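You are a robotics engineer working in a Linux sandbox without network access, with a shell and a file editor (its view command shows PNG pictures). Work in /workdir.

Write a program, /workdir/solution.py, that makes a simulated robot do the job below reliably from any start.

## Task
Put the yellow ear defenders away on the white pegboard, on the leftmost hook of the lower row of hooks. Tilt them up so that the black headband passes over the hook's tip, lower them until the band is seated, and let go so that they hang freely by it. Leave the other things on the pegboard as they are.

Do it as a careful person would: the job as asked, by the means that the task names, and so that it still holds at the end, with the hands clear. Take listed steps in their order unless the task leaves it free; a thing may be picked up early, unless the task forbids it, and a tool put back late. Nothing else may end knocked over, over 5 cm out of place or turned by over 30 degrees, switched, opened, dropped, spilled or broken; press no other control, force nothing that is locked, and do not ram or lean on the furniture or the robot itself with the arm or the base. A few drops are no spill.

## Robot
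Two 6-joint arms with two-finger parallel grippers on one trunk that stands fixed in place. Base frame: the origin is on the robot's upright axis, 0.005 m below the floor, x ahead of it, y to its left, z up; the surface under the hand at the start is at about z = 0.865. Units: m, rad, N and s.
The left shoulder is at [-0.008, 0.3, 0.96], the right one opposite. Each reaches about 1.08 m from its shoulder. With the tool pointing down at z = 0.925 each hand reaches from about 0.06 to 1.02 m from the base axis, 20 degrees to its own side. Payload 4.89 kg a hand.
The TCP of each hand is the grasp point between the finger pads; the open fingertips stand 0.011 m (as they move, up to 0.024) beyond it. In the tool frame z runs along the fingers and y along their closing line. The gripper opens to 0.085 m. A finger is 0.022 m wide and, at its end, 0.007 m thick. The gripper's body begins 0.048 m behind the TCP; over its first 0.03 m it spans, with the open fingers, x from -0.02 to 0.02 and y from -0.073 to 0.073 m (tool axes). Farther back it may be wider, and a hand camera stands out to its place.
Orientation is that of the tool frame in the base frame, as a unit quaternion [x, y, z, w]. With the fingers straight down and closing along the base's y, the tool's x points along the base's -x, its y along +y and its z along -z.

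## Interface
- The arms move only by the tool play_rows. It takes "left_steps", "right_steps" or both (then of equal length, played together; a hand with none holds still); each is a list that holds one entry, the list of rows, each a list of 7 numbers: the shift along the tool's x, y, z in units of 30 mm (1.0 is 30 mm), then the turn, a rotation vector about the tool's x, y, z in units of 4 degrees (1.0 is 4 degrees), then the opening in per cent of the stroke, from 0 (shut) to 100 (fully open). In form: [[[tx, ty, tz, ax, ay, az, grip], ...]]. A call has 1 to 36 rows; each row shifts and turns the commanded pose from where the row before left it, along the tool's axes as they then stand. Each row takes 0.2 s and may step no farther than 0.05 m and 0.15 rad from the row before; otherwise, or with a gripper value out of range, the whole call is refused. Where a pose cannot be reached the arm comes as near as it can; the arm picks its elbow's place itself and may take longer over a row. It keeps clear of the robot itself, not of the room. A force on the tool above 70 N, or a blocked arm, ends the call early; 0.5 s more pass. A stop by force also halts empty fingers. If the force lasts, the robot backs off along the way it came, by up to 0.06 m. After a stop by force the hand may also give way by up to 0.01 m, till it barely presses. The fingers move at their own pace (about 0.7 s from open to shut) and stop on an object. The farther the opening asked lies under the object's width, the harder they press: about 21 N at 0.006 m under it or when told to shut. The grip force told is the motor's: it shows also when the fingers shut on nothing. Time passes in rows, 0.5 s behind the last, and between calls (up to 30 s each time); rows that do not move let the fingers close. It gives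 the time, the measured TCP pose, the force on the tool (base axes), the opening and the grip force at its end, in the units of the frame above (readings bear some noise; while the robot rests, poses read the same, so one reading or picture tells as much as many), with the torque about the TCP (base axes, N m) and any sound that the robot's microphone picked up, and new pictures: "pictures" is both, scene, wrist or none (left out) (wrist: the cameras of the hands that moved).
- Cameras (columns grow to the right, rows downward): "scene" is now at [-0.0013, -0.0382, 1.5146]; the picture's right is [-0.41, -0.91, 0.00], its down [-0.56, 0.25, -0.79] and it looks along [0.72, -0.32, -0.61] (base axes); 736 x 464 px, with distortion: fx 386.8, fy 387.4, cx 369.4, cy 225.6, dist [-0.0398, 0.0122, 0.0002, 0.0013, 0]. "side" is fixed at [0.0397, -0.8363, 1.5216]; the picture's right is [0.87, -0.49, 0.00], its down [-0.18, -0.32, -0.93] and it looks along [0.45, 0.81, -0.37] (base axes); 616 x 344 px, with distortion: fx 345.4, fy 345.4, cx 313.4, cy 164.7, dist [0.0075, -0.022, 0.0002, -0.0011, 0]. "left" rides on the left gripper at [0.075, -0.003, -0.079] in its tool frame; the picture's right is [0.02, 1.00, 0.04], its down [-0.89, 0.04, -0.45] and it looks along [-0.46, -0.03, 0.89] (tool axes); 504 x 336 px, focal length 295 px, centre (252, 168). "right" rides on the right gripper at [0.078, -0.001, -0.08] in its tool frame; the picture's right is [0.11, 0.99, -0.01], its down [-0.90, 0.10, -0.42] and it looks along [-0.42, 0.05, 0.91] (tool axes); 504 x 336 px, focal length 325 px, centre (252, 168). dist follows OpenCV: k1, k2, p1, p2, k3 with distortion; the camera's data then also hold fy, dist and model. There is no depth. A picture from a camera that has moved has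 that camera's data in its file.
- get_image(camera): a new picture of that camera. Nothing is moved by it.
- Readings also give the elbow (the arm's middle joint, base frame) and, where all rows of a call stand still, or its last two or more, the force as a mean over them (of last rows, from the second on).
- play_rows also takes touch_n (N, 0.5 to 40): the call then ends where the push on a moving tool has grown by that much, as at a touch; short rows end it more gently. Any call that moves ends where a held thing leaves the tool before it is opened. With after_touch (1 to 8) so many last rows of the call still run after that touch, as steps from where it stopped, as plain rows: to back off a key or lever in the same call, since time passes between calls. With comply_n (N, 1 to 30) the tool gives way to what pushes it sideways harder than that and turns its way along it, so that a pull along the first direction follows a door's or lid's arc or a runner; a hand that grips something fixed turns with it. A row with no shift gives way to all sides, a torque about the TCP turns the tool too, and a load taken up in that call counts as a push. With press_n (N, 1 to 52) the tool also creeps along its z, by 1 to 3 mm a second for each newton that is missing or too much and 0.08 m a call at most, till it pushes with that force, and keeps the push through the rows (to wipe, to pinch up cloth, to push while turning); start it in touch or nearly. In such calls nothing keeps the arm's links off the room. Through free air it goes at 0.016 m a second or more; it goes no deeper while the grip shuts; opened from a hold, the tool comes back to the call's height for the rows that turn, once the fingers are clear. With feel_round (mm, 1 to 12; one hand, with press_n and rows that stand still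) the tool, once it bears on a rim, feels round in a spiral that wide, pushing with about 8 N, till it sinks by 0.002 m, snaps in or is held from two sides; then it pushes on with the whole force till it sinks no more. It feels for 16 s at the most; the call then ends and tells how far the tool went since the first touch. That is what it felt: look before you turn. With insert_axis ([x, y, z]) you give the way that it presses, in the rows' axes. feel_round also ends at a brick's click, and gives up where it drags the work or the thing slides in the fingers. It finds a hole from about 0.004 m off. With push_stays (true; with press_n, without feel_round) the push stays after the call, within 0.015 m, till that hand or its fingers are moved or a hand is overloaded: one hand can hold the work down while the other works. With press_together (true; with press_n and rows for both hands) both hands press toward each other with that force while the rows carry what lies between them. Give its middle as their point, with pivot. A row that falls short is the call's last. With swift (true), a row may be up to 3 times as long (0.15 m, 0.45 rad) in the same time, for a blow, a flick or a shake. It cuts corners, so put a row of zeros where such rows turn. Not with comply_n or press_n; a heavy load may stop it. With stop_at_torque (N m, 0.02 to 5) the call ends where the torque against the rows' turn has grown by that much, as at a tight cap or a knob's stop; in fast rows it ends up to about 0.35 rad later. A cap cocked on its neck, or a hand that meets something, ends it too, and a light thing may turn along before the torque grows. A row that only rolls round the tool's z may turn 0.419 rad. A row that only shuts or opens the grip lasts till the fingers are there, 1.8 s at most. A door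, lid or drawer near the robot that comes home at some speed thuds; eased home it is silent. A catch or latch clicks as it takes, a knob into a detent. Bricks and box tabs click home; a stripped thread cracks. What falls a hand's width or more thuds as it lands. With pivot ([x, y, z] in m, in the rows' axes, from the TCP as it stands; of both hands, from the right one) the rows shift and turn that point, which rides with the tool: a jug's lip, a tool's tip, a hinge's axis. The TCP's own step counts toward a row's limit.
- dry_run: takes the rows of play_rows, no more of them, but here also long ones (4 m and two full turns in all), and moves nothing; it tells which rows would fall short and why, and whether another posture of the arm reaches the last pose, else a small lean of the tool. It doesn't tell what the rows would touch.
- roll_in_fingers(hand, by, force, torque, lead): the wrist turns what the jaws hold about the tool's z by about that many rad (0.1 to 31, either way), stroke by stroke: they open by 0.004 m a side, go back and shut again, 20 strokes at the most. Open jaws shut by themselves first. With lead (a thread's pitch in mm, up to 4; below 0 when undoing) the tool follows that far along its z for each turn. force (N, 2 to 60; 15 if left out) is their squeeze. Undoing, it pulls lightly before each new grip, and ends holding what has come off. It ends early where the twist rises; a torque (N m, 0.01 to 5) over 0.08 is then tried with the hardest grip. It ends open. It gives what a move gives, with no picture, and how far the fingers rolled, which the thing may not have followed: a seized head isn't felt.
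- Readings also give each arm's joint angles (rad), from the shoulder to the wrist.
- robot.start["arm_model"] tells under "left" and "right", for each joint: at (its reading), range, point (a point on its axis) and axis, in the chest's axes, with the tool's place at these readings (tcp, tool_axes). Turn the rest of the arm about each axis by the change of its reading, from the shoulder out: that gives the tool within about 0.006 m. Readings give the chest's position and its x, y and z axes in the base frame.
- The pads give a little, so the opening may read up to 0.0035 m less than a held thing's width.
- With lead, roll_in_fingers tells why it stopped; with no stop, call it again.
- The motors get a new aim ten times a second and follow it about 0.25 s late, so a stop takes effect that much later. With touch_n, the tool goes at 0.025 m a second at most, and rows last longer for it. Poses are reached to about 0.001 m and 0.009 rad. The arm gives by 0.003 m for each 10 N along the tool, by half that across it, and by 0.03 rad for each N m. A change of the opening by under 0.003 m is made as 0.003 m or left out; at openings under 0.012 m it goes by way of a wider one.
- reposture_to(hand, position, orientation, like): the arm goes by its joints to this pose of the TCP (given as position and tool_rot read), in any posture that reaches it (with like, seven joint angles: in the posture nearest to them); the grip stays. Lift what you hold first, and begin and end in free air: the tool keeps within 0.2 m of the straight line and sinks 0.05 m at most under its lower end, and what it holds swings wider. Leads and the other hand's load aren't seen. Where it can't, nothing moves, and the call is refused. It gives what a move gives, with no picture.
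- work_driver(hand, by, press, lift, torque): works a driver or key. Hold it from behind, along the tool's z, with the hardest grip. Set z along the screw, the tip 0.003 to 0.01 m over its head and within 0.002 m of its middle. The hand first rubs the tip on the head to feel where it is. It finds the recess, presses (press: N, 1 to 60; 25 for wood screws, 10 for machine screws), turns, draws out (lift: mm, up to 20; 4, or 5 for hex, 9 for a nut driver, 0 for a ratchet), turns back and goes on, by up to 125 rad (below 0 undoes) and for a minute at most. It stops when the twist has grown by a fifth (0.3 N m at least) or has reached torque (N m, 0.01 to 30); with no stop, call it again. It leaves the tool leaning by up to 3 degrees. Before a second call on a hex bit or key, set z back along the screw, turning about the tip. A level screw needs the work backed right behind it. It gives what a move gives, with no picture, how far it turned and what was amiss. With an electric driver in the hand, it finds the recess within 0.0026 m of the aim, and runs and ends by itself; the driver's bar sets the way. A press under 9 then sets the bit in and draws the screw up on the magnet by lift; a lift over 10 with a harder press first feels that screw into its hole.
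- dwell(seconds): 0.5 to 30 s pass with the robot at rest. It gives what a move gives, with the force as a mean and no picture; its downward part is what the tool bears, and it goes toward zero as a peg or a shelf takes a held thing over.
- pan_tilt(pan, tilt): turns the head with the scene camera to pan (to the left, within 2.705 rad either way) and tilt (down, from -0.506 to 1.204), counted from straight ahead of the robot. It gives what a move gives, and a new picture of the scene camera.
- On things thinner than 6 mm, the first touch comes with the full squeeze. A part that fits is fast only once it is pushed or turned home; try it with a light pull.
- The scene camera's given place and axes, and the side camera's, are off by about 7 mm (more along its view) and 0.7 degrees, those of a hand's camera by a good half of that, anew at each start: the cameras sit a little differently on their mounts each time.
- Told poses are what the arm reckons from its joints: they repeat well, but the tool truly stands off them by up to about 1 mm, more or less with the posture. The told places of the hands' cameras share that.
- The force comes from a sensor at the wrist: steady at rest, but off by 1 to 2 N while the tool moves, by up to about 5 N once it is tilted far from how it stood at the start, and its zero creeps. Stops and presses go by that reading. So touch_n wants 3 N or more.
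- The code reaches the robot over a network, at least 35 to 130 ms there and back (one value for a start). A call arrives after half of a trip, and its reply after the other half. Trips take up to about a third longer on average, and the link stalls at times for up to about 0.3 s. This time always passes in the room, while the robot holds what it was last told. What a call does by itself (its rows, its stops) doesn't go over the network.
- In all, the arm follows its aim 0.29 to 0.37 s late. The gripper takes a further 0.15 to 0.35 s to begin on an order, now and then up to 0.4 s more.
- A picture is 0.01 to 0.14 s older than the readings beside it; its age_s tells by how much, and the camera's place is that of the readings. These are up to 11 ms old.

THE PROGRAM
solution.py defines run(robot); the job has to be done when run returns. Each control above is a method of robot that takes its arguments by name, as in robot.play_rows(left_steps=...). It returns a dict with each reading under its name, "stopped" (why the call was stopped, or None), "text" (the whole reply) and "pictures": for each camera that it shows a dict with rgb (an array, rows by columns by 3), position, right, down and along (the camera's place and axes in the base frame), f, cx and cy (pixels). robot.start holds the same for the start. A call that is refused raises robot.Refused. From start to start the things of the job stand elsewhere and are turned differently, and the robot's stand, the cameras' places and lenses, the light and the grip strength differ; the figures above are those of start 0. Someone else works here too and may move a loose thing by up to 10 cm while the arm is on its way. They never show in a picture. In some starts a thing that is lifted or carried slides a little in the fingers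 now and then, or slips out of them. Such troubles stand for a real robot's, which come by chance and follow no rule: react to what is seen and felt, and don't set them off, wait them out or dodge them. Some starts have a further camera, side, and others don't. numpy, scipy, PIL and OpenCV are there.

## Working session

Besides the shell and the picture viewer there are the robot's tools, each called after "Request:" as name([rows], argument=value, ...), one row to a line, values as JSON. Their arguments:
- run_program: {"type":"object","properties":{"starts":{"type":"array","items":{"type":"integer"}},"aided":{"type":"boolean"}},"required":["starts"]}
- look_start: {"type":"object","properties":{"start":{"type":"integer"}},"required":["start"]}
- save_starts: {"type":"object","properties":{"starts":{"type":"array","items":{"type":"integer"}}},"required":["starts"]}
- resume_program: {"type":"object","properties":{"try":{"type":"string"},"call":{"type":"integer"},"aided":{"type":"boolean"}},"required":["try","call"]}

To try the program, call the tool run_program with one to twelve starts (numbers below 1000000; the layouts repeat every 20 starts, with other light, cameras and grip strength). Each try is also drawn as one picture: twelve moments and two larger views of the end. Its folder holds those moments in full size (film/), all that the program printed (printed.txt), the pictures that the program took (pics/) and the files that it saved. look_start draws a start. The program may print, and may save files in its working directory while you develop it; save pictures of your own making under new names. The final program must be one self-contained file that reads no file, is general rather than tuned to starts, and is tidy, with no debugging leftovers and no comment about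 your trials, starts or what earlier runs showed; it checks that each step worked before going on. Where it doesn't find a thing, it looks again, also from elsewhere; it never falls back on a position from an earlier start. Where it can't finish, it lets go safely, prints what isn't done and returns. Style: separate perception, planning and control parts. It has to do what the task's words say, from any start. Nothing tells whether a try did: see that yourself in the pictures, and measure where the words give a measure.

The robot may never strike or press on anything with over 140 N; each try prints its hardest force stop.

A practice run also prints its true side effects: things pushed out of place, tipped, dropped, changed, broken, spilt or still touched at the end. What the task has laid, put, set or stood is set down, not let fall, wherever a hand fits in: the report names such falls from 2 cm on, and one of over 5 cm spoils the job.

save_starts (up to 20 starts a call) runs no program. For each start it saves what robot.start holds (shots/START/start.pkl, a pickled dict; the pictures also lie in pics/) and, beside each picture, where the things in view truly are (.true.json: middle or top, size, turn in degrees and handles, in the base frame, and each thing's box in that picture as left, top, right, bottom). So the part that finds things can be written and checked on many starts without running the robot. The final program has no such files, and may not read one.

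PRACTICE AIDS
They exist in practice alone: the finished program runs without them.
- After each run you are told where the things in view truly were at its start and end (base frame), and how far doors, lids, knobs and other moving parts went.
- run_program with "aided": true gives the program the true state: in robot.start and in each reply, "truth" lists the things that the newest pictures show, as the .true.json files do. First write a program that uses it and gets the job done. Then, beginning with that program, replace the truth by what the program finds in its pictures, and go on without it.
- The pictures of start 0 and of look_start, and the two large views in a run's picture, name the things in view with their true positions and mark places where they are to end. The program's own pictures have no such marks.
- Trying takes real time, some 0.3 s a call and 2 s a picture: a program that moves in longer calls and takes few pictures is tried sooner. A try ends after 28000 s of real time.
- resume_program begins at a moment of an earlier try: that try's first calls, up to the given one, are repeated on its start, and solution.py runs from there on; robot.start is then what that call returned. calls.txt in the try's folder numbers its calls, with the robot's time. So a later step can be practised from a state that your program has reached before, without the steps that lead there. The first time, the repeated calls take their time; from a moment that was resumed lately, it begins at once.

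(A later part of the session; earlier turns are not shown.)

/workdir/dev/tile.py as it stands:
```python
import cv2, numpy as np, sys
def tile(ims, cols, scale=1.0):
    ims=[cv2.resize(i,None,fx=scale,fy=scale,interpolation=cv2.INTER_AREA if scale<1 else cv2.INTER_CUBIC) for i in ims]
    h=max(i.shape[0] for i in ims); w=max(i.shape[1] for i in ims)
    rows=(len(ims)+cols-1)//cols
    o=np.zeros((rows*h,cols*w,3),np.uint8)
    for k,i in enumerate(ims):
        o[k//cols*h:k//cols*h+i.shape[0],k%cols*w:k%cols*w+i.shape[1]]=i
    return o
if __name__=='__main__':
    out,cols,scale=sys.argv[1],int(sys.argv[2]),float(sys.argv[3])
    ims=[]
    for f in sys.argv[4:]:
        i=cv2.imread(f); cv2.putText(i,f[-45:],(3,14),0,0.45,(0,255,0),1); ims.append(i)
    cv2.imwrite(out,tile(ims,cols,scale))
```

View /workdir/dev/a.png

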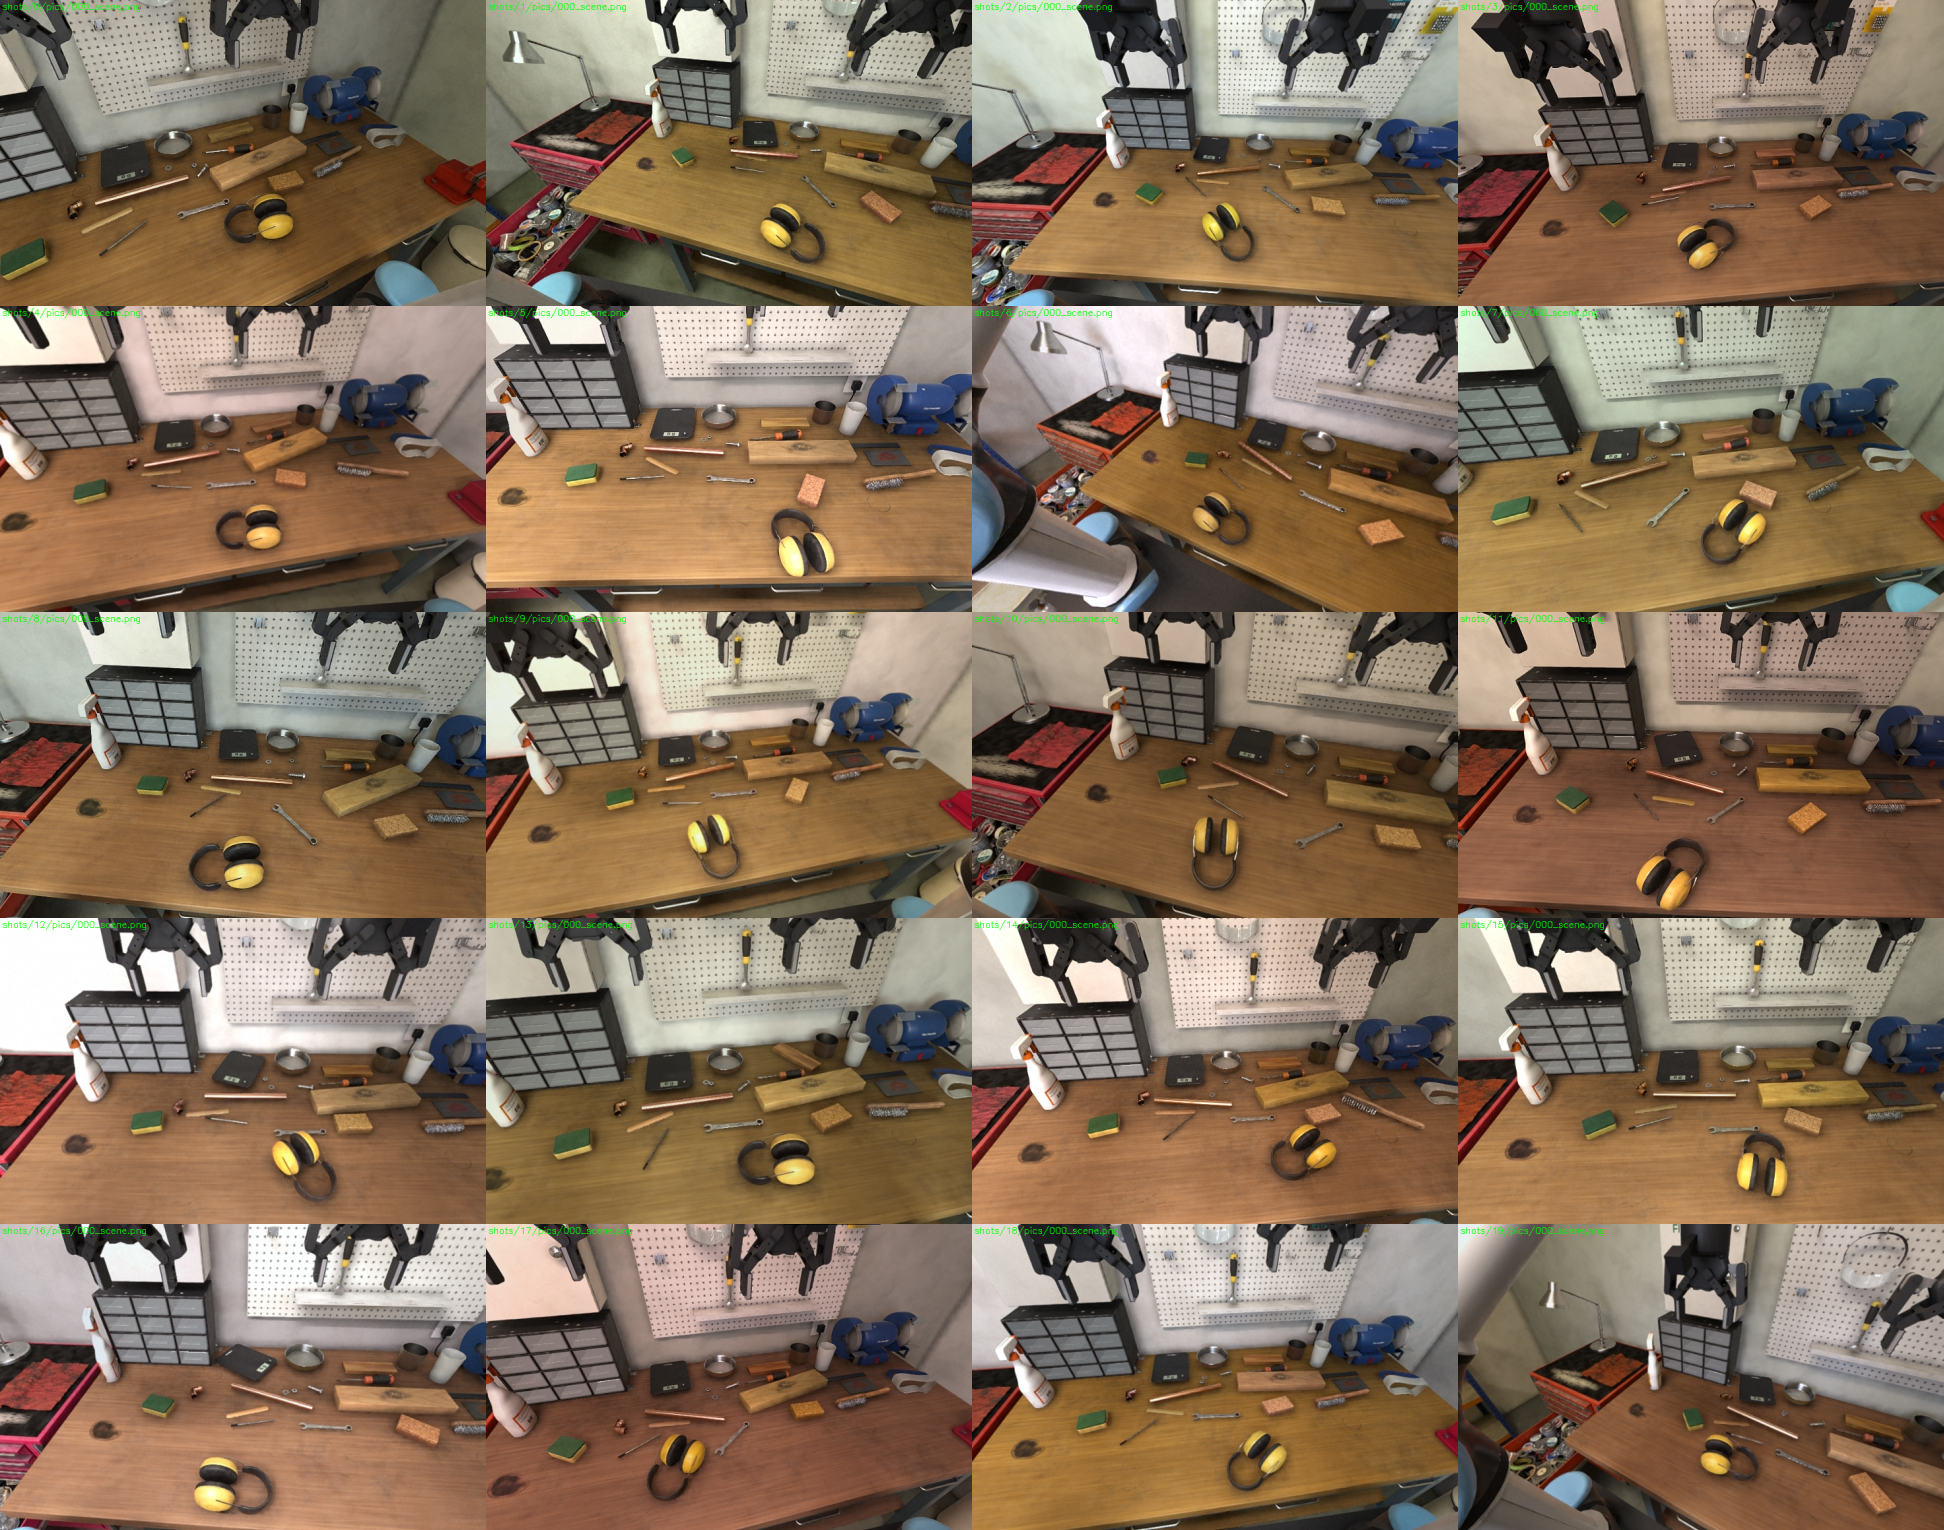

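View /workdir/dev/b.png

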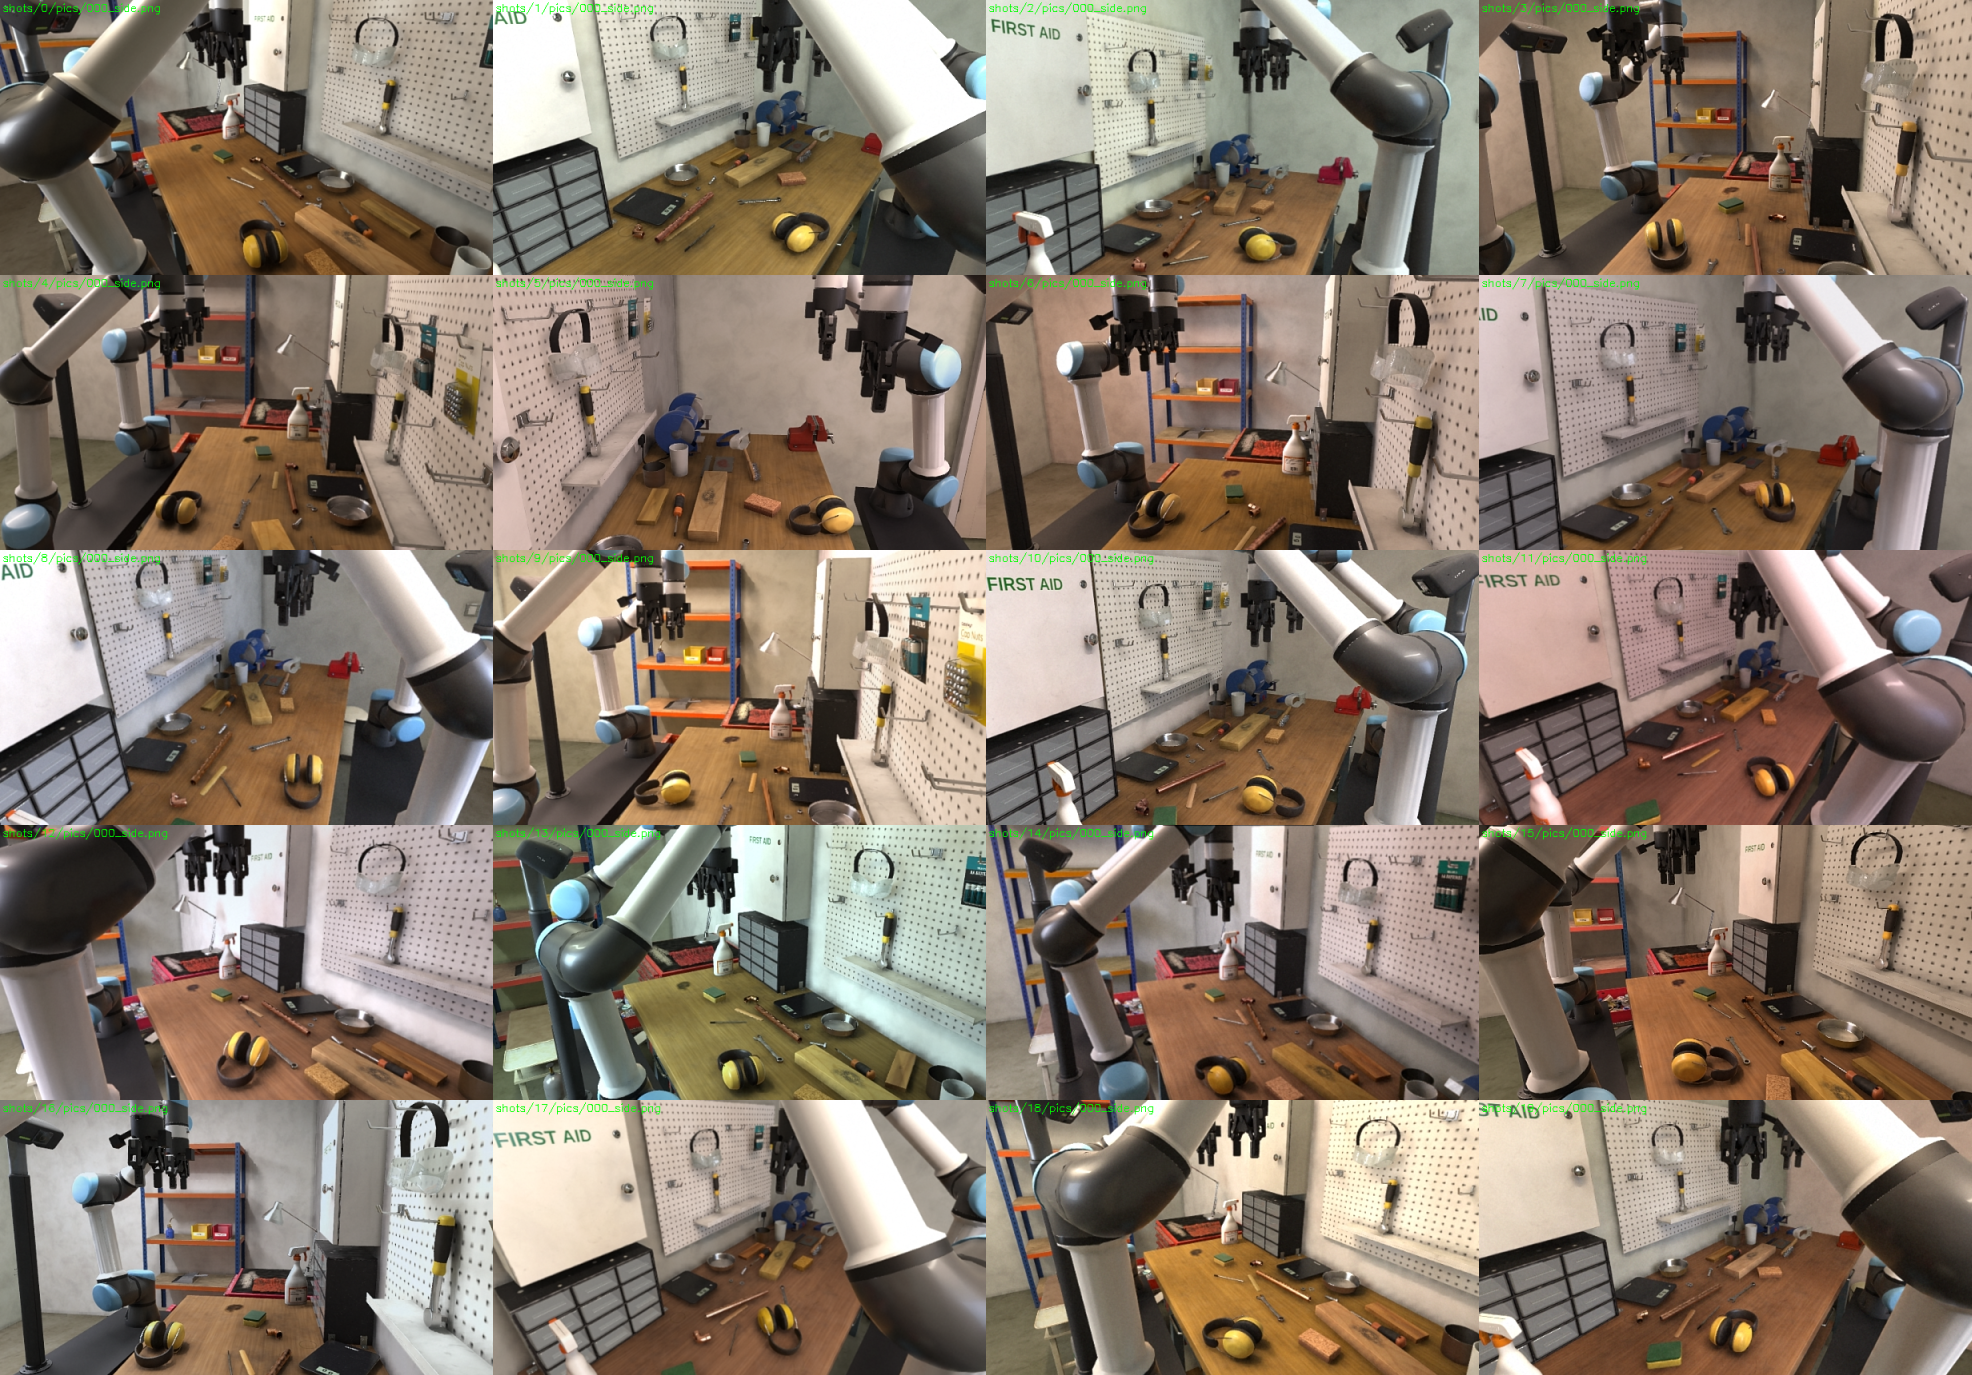

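```bash
cd /workdir; cat > dev/base.py <<'E'
import numpy as np, cv2, pickle
from scipy.spatial.transform import Rotation as Rot
UP=np.array([0,0,1.0])
def unit(v):
    v=np.asarray(v,float); return v/np.linalg.norm(v)
def turn(v): return cv2.Rodrigues(np.asarray(v,float))[0]
def turn_of(R): return Rot.from_matrix(R).as_rotvec()
def pose(R,p):
    T=np.eye(4); T[:3,:3]=R; T[:3,3]=p; return T
class Arm:
    def __init__(s,start,hand):
        m=start['arm_model'][hand]; k=[0,1,3,4,5,6]
        A=np.array(start['chest axes']).T; o=np.array(start['chest position'])
        s.at=np.array(m['at'])[k]; s.range=np.array(m['range'])[k]
        s.point=np.array(m['point'])[k]@A.T+o; s.axis=np.array([unit(A@np.array(m['axis'][i])) for i in k])
        s.tool=pose(Rot.from_matrix(A@np.array(m['tool_axes']).T).as_matrix(),A@np.array(m['tcp'])+o)
    def fk(s,q):
        R=np.eye(3); t=np.zeros(3); P=[];X=[]
        for i in range(6):
            P.append(R@s.point[i]+t); X.append(R@s.axis[i])
            Q=turn(s.axis[i]*(q[i]-s.at[i])); t=t+R@(s.point[i]-Q@s.point[i]); R=R@Q
        return pose(R,t)@s.tool,np.array(P),np.array(X)
    def ik(s,T,q,n=30):
        q=np.array(q,float)
        for _ in range(n):
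            F,P,X=s.fk(q); e=np.r_[T[:3,3]-F[:3,3],0.3*turn_of(T[:3,:3]@F[:3,:3].T)]
            if np.linalg.norm(e)<2e-4: return q
            J=np.r_[np.cross(X,F[:3,3]-P).T,0.3*X.T]
            d=J.T@np.linalg.solve(J@J.T+1e-5*np.eye(6),e); q+=d*min(1,0.4/np.abs(d).max())
        return None
def between(A,B,t): return pose(A[:3,:3]@turn(t*turn_of(A[:3,:3].T@B[:3,:3])),A[:3,3]+t*(B[:3,3]-A[:3,3]))
def tool(r,h): return pose(Rot.from_quat(r[h+'_tool_rot']).as_matrix(),r[h+'_position'])
def campose(p): return pose(np.c_[p['right'],p['down'],p['along']],p['position'])
def look(eye,at,down):
    z=unit(np.array(at)-eye); x=unit(np.cross(down,z)); return pose(np.c_[x,np.cross(z,x),z],eye)
def follow(arm,q,Ts):
    for B in Ts:
        A=arm.fk(q)[0]
        for t in np.linspace(0,1,25)[1:]:
            q=arm.ik(between(A,B,t),q)
            if q is None or (q<arm.range[:,0]).any() or (q>arm.range[:,1]).any(): return None
    return q
class Ctl:
    def __init__(s,robot):
        s.robot=robot; s.r=robot.start; s.grip={'left':100,'right':100}; s.log=[]
        s.mount={h:np.linalg.inv(tool(s.r,h))@campose(s.r['pictures'][h]) for h in ('left','right') if h in s.r['pictures']}
        for h in s.mount: s.mount[h][:3,:3]=Rot.from_matrix(s.mount[h][:3,:3]).as_matrix()
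    def q(s,h): return np.array(s.r[h+'_joint angles'])[[0,1,3,4,5,6]]
    def move(s,h,B,step=0.04,ang=0.12,**k):
        A=tool(s.r,h)
        n=int(np.ceil(max(np.linalg.norm(B[:3,3]-A[:3,3])/step,np.linalg.norm(turn_of(A[:3,:3].T@B[:3,:3]))/ang,1)))
        rows=[];P=A
        for i in range(1,n+1):
            Q=between(A,B,i/n); D=np.linalg.inv(P)@Q; P=Q
            rows.append([*map(float,D[:3,3]/0.03),*map(float,turn_of(D[:3,:3])/np.radians(4)),s.grip[h]])
        for i in range(0,n,36):
            s.r=s.robot.play_rows(**{h+'_steps':[rows[i:i+36]]},**k)
            if s.r['stopped']: break
        E=tool(s.r,h)
        print(h,'err mm',np.round((E[:3,3]-B[:3,3])*1000,1),'deg',np.round(np.degrees(turn_of(E[:3,:3]@B[:3,:3].T)),2),s.r['stopped'],'F',s.r[h+'_contact_force'],'M',s.r[h+'_moment'],'w',s.r[h+'_width'],s.r[h+'_grasp_force'],s.q(h))
        return s.r
    def jaws(s,h,g):
        s.grip[h]=g; s.r=s.robot.play_rows(**{h+'_steps':[[[0,0,0,0,0,0,g]]*3]}); print('jaws',s.r[h+'_width'],s.r[h+'_grasp_force'],s.r[h+'_contact_force'],s.r[h+'_moment'],s.r['stopped'])
    def cam(s,h,C,**k): return s.move(h,C@np.linalg.inv(s.mount[h]),**k)
    def pic(s,c):
        r=s.robot.get_image(camera=c); s.log.append((c,r,{k:v for k,v in s.r.items() if k!='pictures'})); return r
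    def save(s): pickle.dump(s.log,open('log.pkl','wb'))
E
cat > dev/ex1.py <<'E'
def run(robot):
    c=Ctl(robot); tr=robot.start['truth']; print(tr)
    th=tr['things'] if isinstance(tr,dict) else tr
    E=[t for t in th if t['name']=='ear defenders'][0]; H=np.array([t for t in th if 'hook' in t['name']][0]['top'])
    e=np.array(E['centre'])
    arms={h:Arm(robot.start,h) for h in ('left','right')}
    def view(h,eye,at,down):
        C=look(np.array(eye),at,down)
        if follow(arms[h],c.q(h),[C@np.linalg.inv(c.mount[h])]) is None: print('no reach',h,eye); return
        c.cam(h,C); return c.pic(h)
    r=view('right',e+[-0.12,0,0.30],e,[1,0,0]); print({k:v for k,v in r.items() if k!='pictures'})
    print(c.r['text'])
    T=tool(c.r,'left'); T[:3,3]=[0.4,0.35,1.2]; c.move('left',T)
    r=robot.pan_tilt(pan=-0.1,tilt=0.15); print({k:v for k,v in r.items() if k!='pictures'})
    view('right',e+[0,0,0.25],e,[1,0,0])
    view('right',e+[-0.14,0,0.18],e,[1,0,0])
    view('right',e+[0,0.16,0.18],e,[0,-1,0])
    view('right',e+[-0.12,0,0.30],e,[1,0,0])
    view('right',e+[0,-0.16,0.18],e,[0,1,0])
    view('right',e+[-0.12,0,0.30],e,[1,0,0])
    for d in ([-0.35,0,-0.1],[-0.2,0,-0.03],[-0.16,0.06,-0.06],[-0.16,0.0,0.05]):
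        view('left',H+d,H+[0.03,0,0],[0,0,1])
    c.move('left',T)
    for d in ([-0.35,-0.2,-0.1],[-0.14,-0.14,-0.02],[-0.10,-0.2,-0.0]):
        view('right',H+d,H+[0.03,0,0],[0,0,1])
    c.save()
E
cat dev/base.py dev/ex1.py > solution.py
```

```text
(no output)
```

Request:
run_program(starts=[0], aided=true)

```text
start 0: the program ran to its end; ended at 41 s after 29 calls; force stops 0; side effects: goggles was pushed out of place; goggles is still touched; picture: runs/003_start0/film.png
truly, at the start (base frame, m): ear defenders middle [0.392, -0.265, 0.906], turned -14.0 degrees; bottom left pegboard hook top [0.918, 0.017, 1.327], turned -90.0 degrees
truly, at the end (base frame, m): ear defenders middle [0.392, -0.265, 0.906], turned -14.0 degrees; bottom left pegboard hook top [0.918, 0.017, 1.327], turned -90.0 degrees; safety goggles middle [0.912, -0.163, 1.476], turned 92.0 degrees; ratchet middle [0.934, -0.237, 1.234], turned 180.0 degrees; sponge middle [0.536, 0.342, 0.881]; spray bottle trigger middle [0.735, 0.58, 1.09], turned to -0.0 degrees (shut 0.0, open 20.0); flux brush middle [0.508, 0.099, 0.868], turned 116.0 degrees; copper elbow middle [0.665, 0.231, 0.878], turned 110.0 degrees; wooden putty spatula middle [0.592, 0.14, 0.866], turned 102.0 degrees; spray bottle middle [0.698, 0.581, 0.999], turned 180.0 degrees
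truly, parts that move: middle bench drawer slides from 0 (shut) to 360 (open) mm: 0 at the start, 0 to 0 on the way, 0 at the end; spray bottle trigger turns from 0 (shut) to 20 (open) degrees: -0 at the start, -0 to -0 on the way, -0 at the end; right bench drawer slides from 0 (shut) to 360 (open) mm: 0 at the start, 0 to 0 on the way, 0 at the end; top right small parts cabinet drawer slides from 0 (shut) to 125 (open) mm: 0 at the start, 0 to 0 on the way, 0 at the end; parts scale tare button slides from 0 (shut) to 2 (open) mm: -0 at the start, -0 to -0 on the way, -0 at the end; second right small parts cabinet drawer slides from 0 (shut) to 125 (open) mm: 0 at the start, 0 to 0 on the way, 0 at the end; first aid cabinet door turns from 0 (shut) to 105 (open) degrees: 0 at the start, 0 to 0 on the way, 0 at the end; top middle small parts cabinet drawer slides from 0 (shut) to 125 (open) mm: 0 at the start, 0 to 0 on the way, 0 at the end
 {'name': 'copper elbow', 'centre': [0.665, 0.231, 0.878], 'size': [0.049, 0.048, 0.026], 'yaw': 110.0, 'tilt': 0, 'foot_top_z': [0.865, 0.891]}, {'name': 'wooden putty spatula', 'centre': [0.592, 0.14, 0.866], 'size': [0.15, 0.018, 0.003], 'yaw': 102.0, 'tilt': 0, 'foot_top_z': [0.865, 0.868]}, {'name': 'spray bottle', 'centre': [0.698, 0.581, 0.999], 'size': [0.111, 0.058, 0.27], 'yaw': 180.0, 'tilt': 0, 'foot_top_z': [0.865, 1.134]}]}
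right err mm [ 1.2  0.3 -0. ] deg [-0.27  0.1   0.04] None F [0.9, -0.7, -0.8] M [0.09, 0.19, -0.02] w 0.0852 0.1 [ 0.031 -0.003  1.763  1.328  1.571  0.138]
right err mm [-0.8  0.2 -0.3] deg [ 0.17 -0.03  0.07] None F [0.1, 0.3, 0.4] M [-0.02, 0.02, 0.0] w 0.0852 0.1 [ 0.054 -0.616  2.365  1.979  1.59   0.164]
right err mm [ 0.7 -0.3 -0.2] deg [ 0.03  0.04 -0.07] None F [0.4, -0.7, -0.5] M [0.05, 0.06, -0.01] w 0.0852 0.0 [ 0.41  -0.152  1.993  1.71   1.834  2.11 ]
right err mm [-0.3 -0.7  0.3] deg [ 0.25 -0.24  0.11] None F [0.4, 0.5, 0.0] M [-0.08, 0.08, 0.0] w 0.0852 0.0 [ 0.038 -0.461  1.963  1.454  1.576  0.148]
right err mm [ 0.2 -0.5 -0.5] deg [-0.18  0.13 -0.04] None F [-0.1, 0.1, 0.0] M [0.0, 0.0, 0.02] w 0.0852 0.1 [-0.339 -0.412  2.183  1.679  1.292 -1.81 ]
right err mm [-0.1 -0.2  0.2] deg [0.04 0.11 0.  ] None F [0.7, 0.5, -0.7] M [-0.06, 0.11, 0.0] w 0.0852 0.0 [ 0.042 -0.457  1.958  1.45   1.578  0.152]
left err mm [-0.6 -0.1 -0. ] deg [0.09 0.25 0.1 ] None F [-2.2, 2.2, -1.0] M [-0.11, -0.26, -0.32] w 0.0852 0.1 [0.595 0.318 1.576 3.194 2.196 0.126]
left err mm [-0.1  0.1  0.6] deg [-0.05 -0.02  0.06] None F [-2.0, 1.9, -0.9] M [-0.13, -0.28, -0.27] w 0.0852 0.0 [0.456 0.56  0.986 2.731 2.042 0.141]
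left err mm [ 0.  -0.6  0.2] deg [ 0.1   0.03 -0.28] None F [-2.5, 1.3, -0.4] M [-0.13, -0.14, -0.09] w 0.0852 0.1 [ 0.286  0.529  1.185  3.105  1.592 -0.031]
no reach left [0.758 0.017 1.377]
left err mm [ 0.  -0.2 -2.1] deg [-0.34 -0.34 -0.  ] None F [0.0, -0.7, -0.4] M [0.11, 0.0, -0.01] w 0.0852 0.0 [-0.199 -0.396  1.744  1.353  1.562 -0.197]
right err mm [-0.8 -0.7  0.8] deg [-0.04 -0.06 -0.06] None F [-2.4, -1.2, -0.9] M [0.15, -0.18, 0.01] w 0.0852 0.1 [0.075 0.026 1.929 3.306 1.182 0.023]
right err mm [-0.  -0.1  0.3] deg [-0.04  0.2  -0.02] None F [-2.1, -0.2, -1.4] M [0.19, -0.26, -0.11] w 0.0852 0.1 [ 0.12   0.534  0.995  2.7    1.049 -0.099]
right err mm [ 0.5 -0.3  0.3] deg [ 0.02 -0.28 -0.23] None F [-2.4, -0.1, -1.1] M [0.15, -0.16, -0.17] w 0.0852 0.1 [ 0.005  0.651  0.693  2.234  0.719 -0.445]
```

```bash
cd /workdir/runs/003_start0; ls . pics film; cut -c1-900 printed.txt | head -40; cat calls.txt | cut -c1-200
```

```text
.:
calls.txt
film
film.png
log.pkl
pics
printed.txt
solution.py

film:
00_0s.png
01_6s.png
02_6s.png
03_13s.png
04_21s.png
05_21s.png
06_27s.png
07_27s.png
08_34s.png
09_40s.png
10_40s.png
11_41s.png

pics:
000_left.json
000_left.png
000_right.json
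000_right.png
000_scene.json
000_scene.png
000_side.json
000_side.png
002_right.json
002_right.png
004_scene.json
004_scene.png
006_right.json
006_right.png
008_right.json
008_right.png
011_right.json
011_right.png
013_right.json
013_right.png
016_right.json
016_right.png
018_right.json
018_right.png
021_left.json
021_left.png
023_left.json
023_left.png
025_left.json
025_left.png
029_right.json
029_right.png
032_right.json
032_right.png
034_right.json
034_right.png
[{'name': 'ear defenders', 'centre': [0.392, -0.265, 0.906], 'size': [0.126, 0.191, 0.082], 'yaw': -14.0, 'tilt': 0, 'foot_top_z': [0.865, 0.947], 'handles': [[0.414, -0.178, 0.882]]}, {'name': 'bottom left pegboard hook', 'top': [0.918, 0.017, 1.327], 'size': [0.006, 0.025], 'yaw': -90.0}]
right err mm [-1.2 -0.6 -0. ] deg [0.04 0.11 0.  ] None F [0.3, 0.0, 0.4] M [0.0, 0.04, 0.01] w 0.0852 0.0 [ 0.042 -0.459  1.962  1.45   1.578  0.152]
{'stopped': None, 'text': 'taken', 'taken': '', 'truth': [{'name': 'ear defenders', 'centre': [0.392, -0.265, 0.906], 'size': [0.126, 0.191, 0.082], 'yaw': -14.0, 'tilt': 0, 'foot_top_z': [0.865, 0.947], 'handles': [[0.414, -0.178, 0.882]]}, {'name': 'bottom left pegboard hook', 'top': [0.918, 0.017, 1.327], 'size': [0.006, 0.025], 'yaw': -90.0}, {'name': 'sanding block', 'centre': [0.501, -0.429, 0.88], 'size': [0.11, 0.062, 0.03], 'yaw': 85.0, 'tilt': 0, 'foot_top_z': [0.865, 0.895]}, {'name': '13 mm spanner', 'centre': [0.515, -0.142, 0.868], 'size': [0.167, 0.029, 0.009], 'yaw': 87.0, 'tilt': 1, 'foot_top_z': [0.863, 0.874], 'handles': [[0.515, -0.141, 0.868]]}, {'name': 'middle bench drawer', 'centre': [0.373, -0.336, 0.734], 'handles': [[0.194, -0.335, 0.76]], 'moves': 'slides', 'axis': [-1.0, 0.01, 0.0], 'now': 0.0, 'shut_open': [0.0, 0.36]}, {'name': 'pine board', 'centre':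 [0.63
clock: 2.3
left_position: [0.378, 0.0882, 1.3963]
left_tool_rot: [-0.001, 1.0, 0.0, 0.0]
left_contact_force: [-0.1, -0.4, -0.3]
left_moment: [0.06, -0.01, 0.02]
left_width: 0.0852
left_grasp_force: 0.2
left_joint angles: [0.511, 0.101, 0.0, 0.759, 0.86, 1.571, 0.513]
left_elbow: [0.0939, 0.393, 1.3832]
right_position: [0.344, -0.2757, 1.1211]
right_tool_rot: [0.055, 0.998, -0.006, -0.026]
right_contact_force: [0.3, 0.0, 0.4]
right_moment: [0.0, 0.04, 0.01]
right_width: 0.0852
right_grasp_force: 0.0
right_joint angles: [0.042, -0.459, 0.0, 1.962, 1.45, 1.578, 0.152]
right_elbow: [-0.1281, -0.421, 1.341]
right joints allow a turn about the tool's z of: [2.793, -3.142]
chest position: [-0.0, -0.0, 0.96]
chest axes: [[1.0, 0.0, 0.0], [0.0, 1.0, 0.0], [0.0, 0.0, 1.0]]
head pan, tilt: [-0.424, 0.66]
left err mm [ 0.1 -0.4  0. ] deg [-0.23 -0.   -0.  ] None F [-0.5, 0.0, -0.1] M [0.0, -0.07, 0.01] w 0.0852 0.1 [-0.194 -0.389  1.731  1.34   1.567 -0.192]
{'stopped': None, 'text': 'clock: 6.3\nleft_position: [0.4002, 0.3494, 1.2]\nleft_tool_rot: [-0.001, 1.0, 0.0, 0.0]\nleft_contact_force: [-0.9, -0.2, 0.0]\nleft_moment: [0.02, -0.13, 0.01]\nleft_width: 0.0852\nleft_grasp_force: 0.0\nleft_joint angles: [-0.192, -0.389, 0.0, 1.731, 1.342, 1.571, -0.19]\nleft_elbow: [-0.0969, 0.3821, 1.353]\nright_position: [0.3441, -0.2756, 1.1213]\nright_tool_rot: [0.055, 0.998, -0.007, -0.025]\nright_contact_force: [0.1, 0.2, 0.3]\nright_moment: [-0.03, 0.01, 0.02]\nright_width: 0.0852\nright_grasp_force: 0.0\nright_joint angles: [0.042, -0.459, 0.0, 1.962, 1.45, 1.578, 0.152]\nright_elbow: [-0.1289, -0.421, 1.3407]\nchest position: [-0.0, -0.0, 0.96]\nchest axes: [[1.0, 0.0, 0.0], [0.0, 1.0, 0.0], [0.0, 0.0, 1.0]]\nhead pan, tilt: [-0.099, 0.152]', 'clock': 6.3, 'left_position': [0.4002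, 0.3494, 1.2], 'left_tool_rot': [-0.001, 1.0, 0.0, 0.0], 'left_cont
right err mm [ 1.2  0.3 -0. ] deg [-0.27  0.1   0.04] None F [0.9, -0.7, -0.8] M [0.09, 0.19, -0.02] w 0.0852 0.1 [ 0.031 -0.003  1.763  1.328  1.571  0.138]
right err mm [-0.8  0.2 -0.3] deg [ 0.17 -0.03  0.07] None F [0.1, 0.3, 0.4] M [-0.02, 0.02, 0.0] w 0.0852 0.1 [ 0.054 -0.616  2.365  1.979  1.59   0.164]
right err mm [ 0.7 -0.3 -0.2] deg [ 0.03  0.04 -0.07] None F [0.4, -0.7, -0.5] M [0.05, 0.06, -0.01] w 0.0852 0.0 [ 0.41  -0.152  1.993  1.71   1.834  2.11 ]
right err mm [-0.3 -0.7  0.3] deg [ 0.25 -0.24  0.11] None F [0.4, 0.5, 0.0] M [-0.08, 0.08, 0.0] w 0.0852 0.0 [ 0.038 -0.461  1.963  1.454  1.576  0.148]
right err mm [ 0.2 -0.5 -0.5] deg [-0.18  0.13 -0.04] None F [-0.1, 0.1, 0.0] M [0.0, 0.0, 0.02] w 0.0852 0.1 [-0.339 -0.412  2.183  1.679  1.292 -1.81 ]
right err mm [-0.1 -0.2  0.2] deg [0.04 0.11 0.  ] None F [0.7, 0.5, -0.7] M [-0.06, 0.11, 0.0] w 0.0852 0.0 [ 0.042 -0.457  1.958  1.45   1.578  0.152]
left err mm [-0.6 -0.1 -0. ] deg [0.09 0.25 0.1 ] None F [-2.2, 2.2, -1.0] M [-0.11, -0.26, -0.32] w 0.0852 0.1 [0.595 0.318 1.576 3.194 2.196 0.126]
left err mm [-0.1  0.1  0.6] deg [-0.05 -0.02  0.06] None F [-2.0, 1.9, -0.9] M [-0.13, -0.28, -0.27] w 0.0852 0.0 [0.456 0.56  0.986 2.731 2.042 0.141]
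left err mm [ 0.  -0.6  0.2] deg [ 0.1   0.03 -0.28] None F [-2.5, 1.3, -0.4] M [-0.13, -0.14, -0.09] w 0.0852 0.1 [ 0.286  0.529  1.185  3.105  1.592 -0.031]
no reach left [0.758 0.017 1.377]
left err mm [ 0.  -0.2 -2.1] deg [-0.34 -0.34 -0.  ] None F [0.0, -0.7, -0.4] M [0.11, 0.0, -0.01] w 0.0852 0.0 [-0.199 -0.396  1.744  1.353  1.562 -0.197]
right err mm [-0.8 -0.7  0.8] deg [-0.04 -0.06 -0.06] None F [-2.4, -1.2, -0.9] M [0.15, -0.18, 0.01] w 0.0852 0.1 [0.075 0.026 1.929 3.306 1.182 0.023]
right err mm [-0.  -0.1  0.3] deg [-0.04  0.2  -0.02] None F [-2.1, -0.2, -1.4] M [0.19, -0.26, -0.11] w 0.0852 0.1 [ 0.12   0.534  0.995  2.7    1.049 -0.099]
right err mm [ 0.5 -0.3  0.3] deg [ 0.02 -0.28 -0.23] None F [-2.4, -0.1, -1.1] M [0.15, -0.16, -0.17] w 0.0852 0.1 [ 0.005  0.651  0.693  2.234  0.719 -0.445]
1 2.3 s play_rows
2 2.4 s get_image
3 4.9 s play_rows
4 6.3 s pan_tilt
5 7.9 s play_rows
6 8.0 s get_image
7 9.9 s play_rows
8 9.9 s get_image
9 13.5 s play_rows
10 13.5 s get_image
11 17.1 s play_rows
12 17.1 s get_image
13 20.7 s play_rows
14 20.7 s get_image
15 24.3 s play_rows
16 24.3 s get_image
17 27.5 s play_rows
18 27.5 s get_image
19 29.3 s play_rows
20 29.3 s get_image
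21 30.7 s play_rows
22 30.7 s get_image
23 34.2 s play_rows
24 37.6 s play_rows
25 37.6 s get_image
26 39.6 s play_rows
27 39.6 s get_image
28 41.1 s play_rows
29 41.1 s get_image
```

View /workdir/runs/003_start0/film.png

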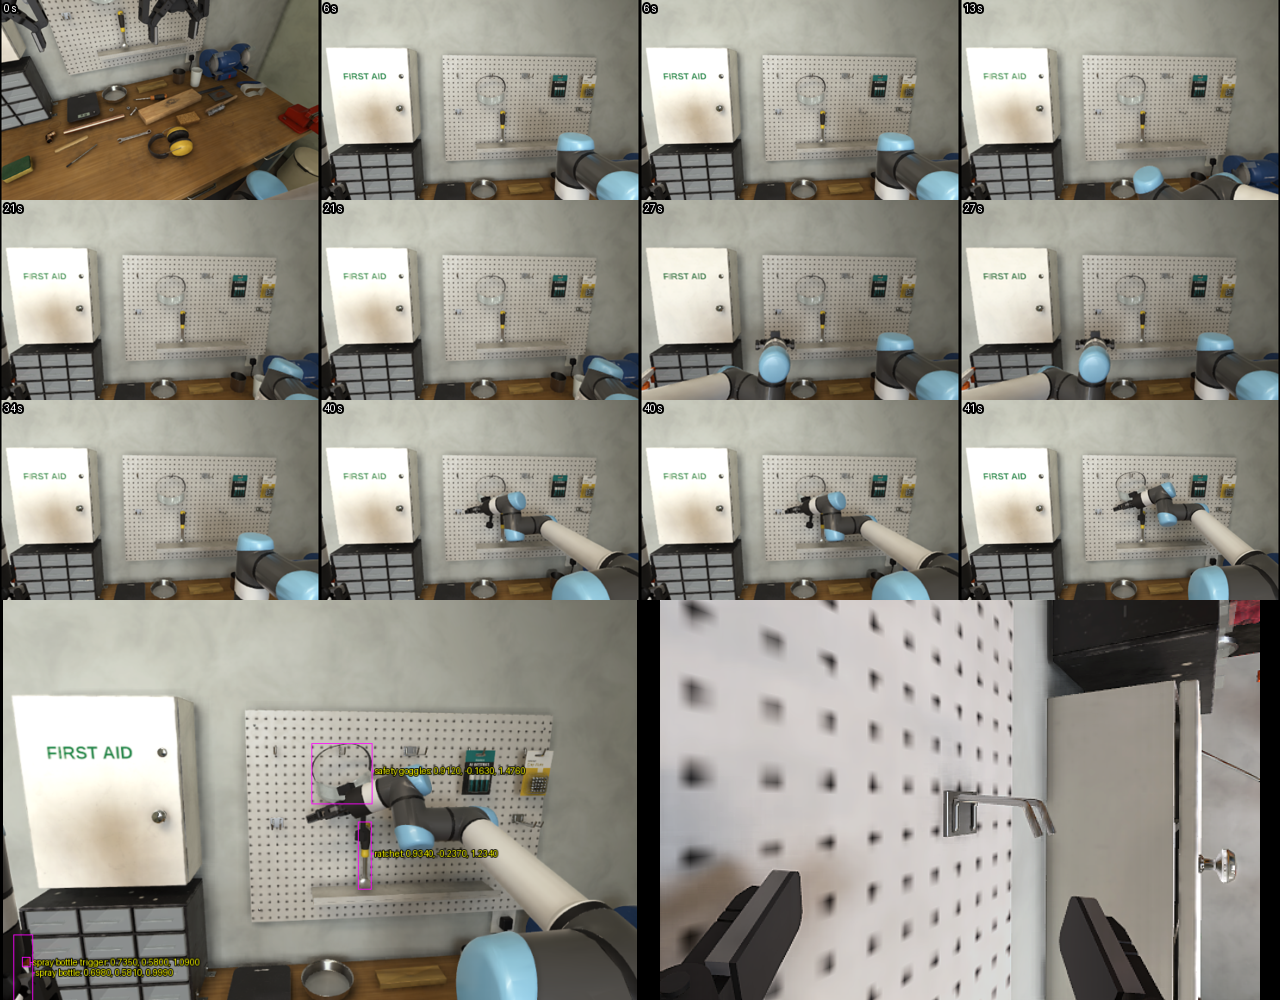

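```bash
cd /workdir/runs/003_start0/pics; python3 /workdir/dev/tile.py /workdir/dev/a.png 2 1.8 006_right.png 008_right.png 011_right.png 016_right.png 013_right.png 002_right.png;  python3 /workdir/dev/tile.py /workdir/dev/b.png 2 1.8 021_left.png 023_left.png 025_left.png 029_right.png 032_right.png 034_right.png; python3 /workdir/dev/tile.py /workdir/dev/c.png 1 2 004_scene.png
```

```text
(no output)
```

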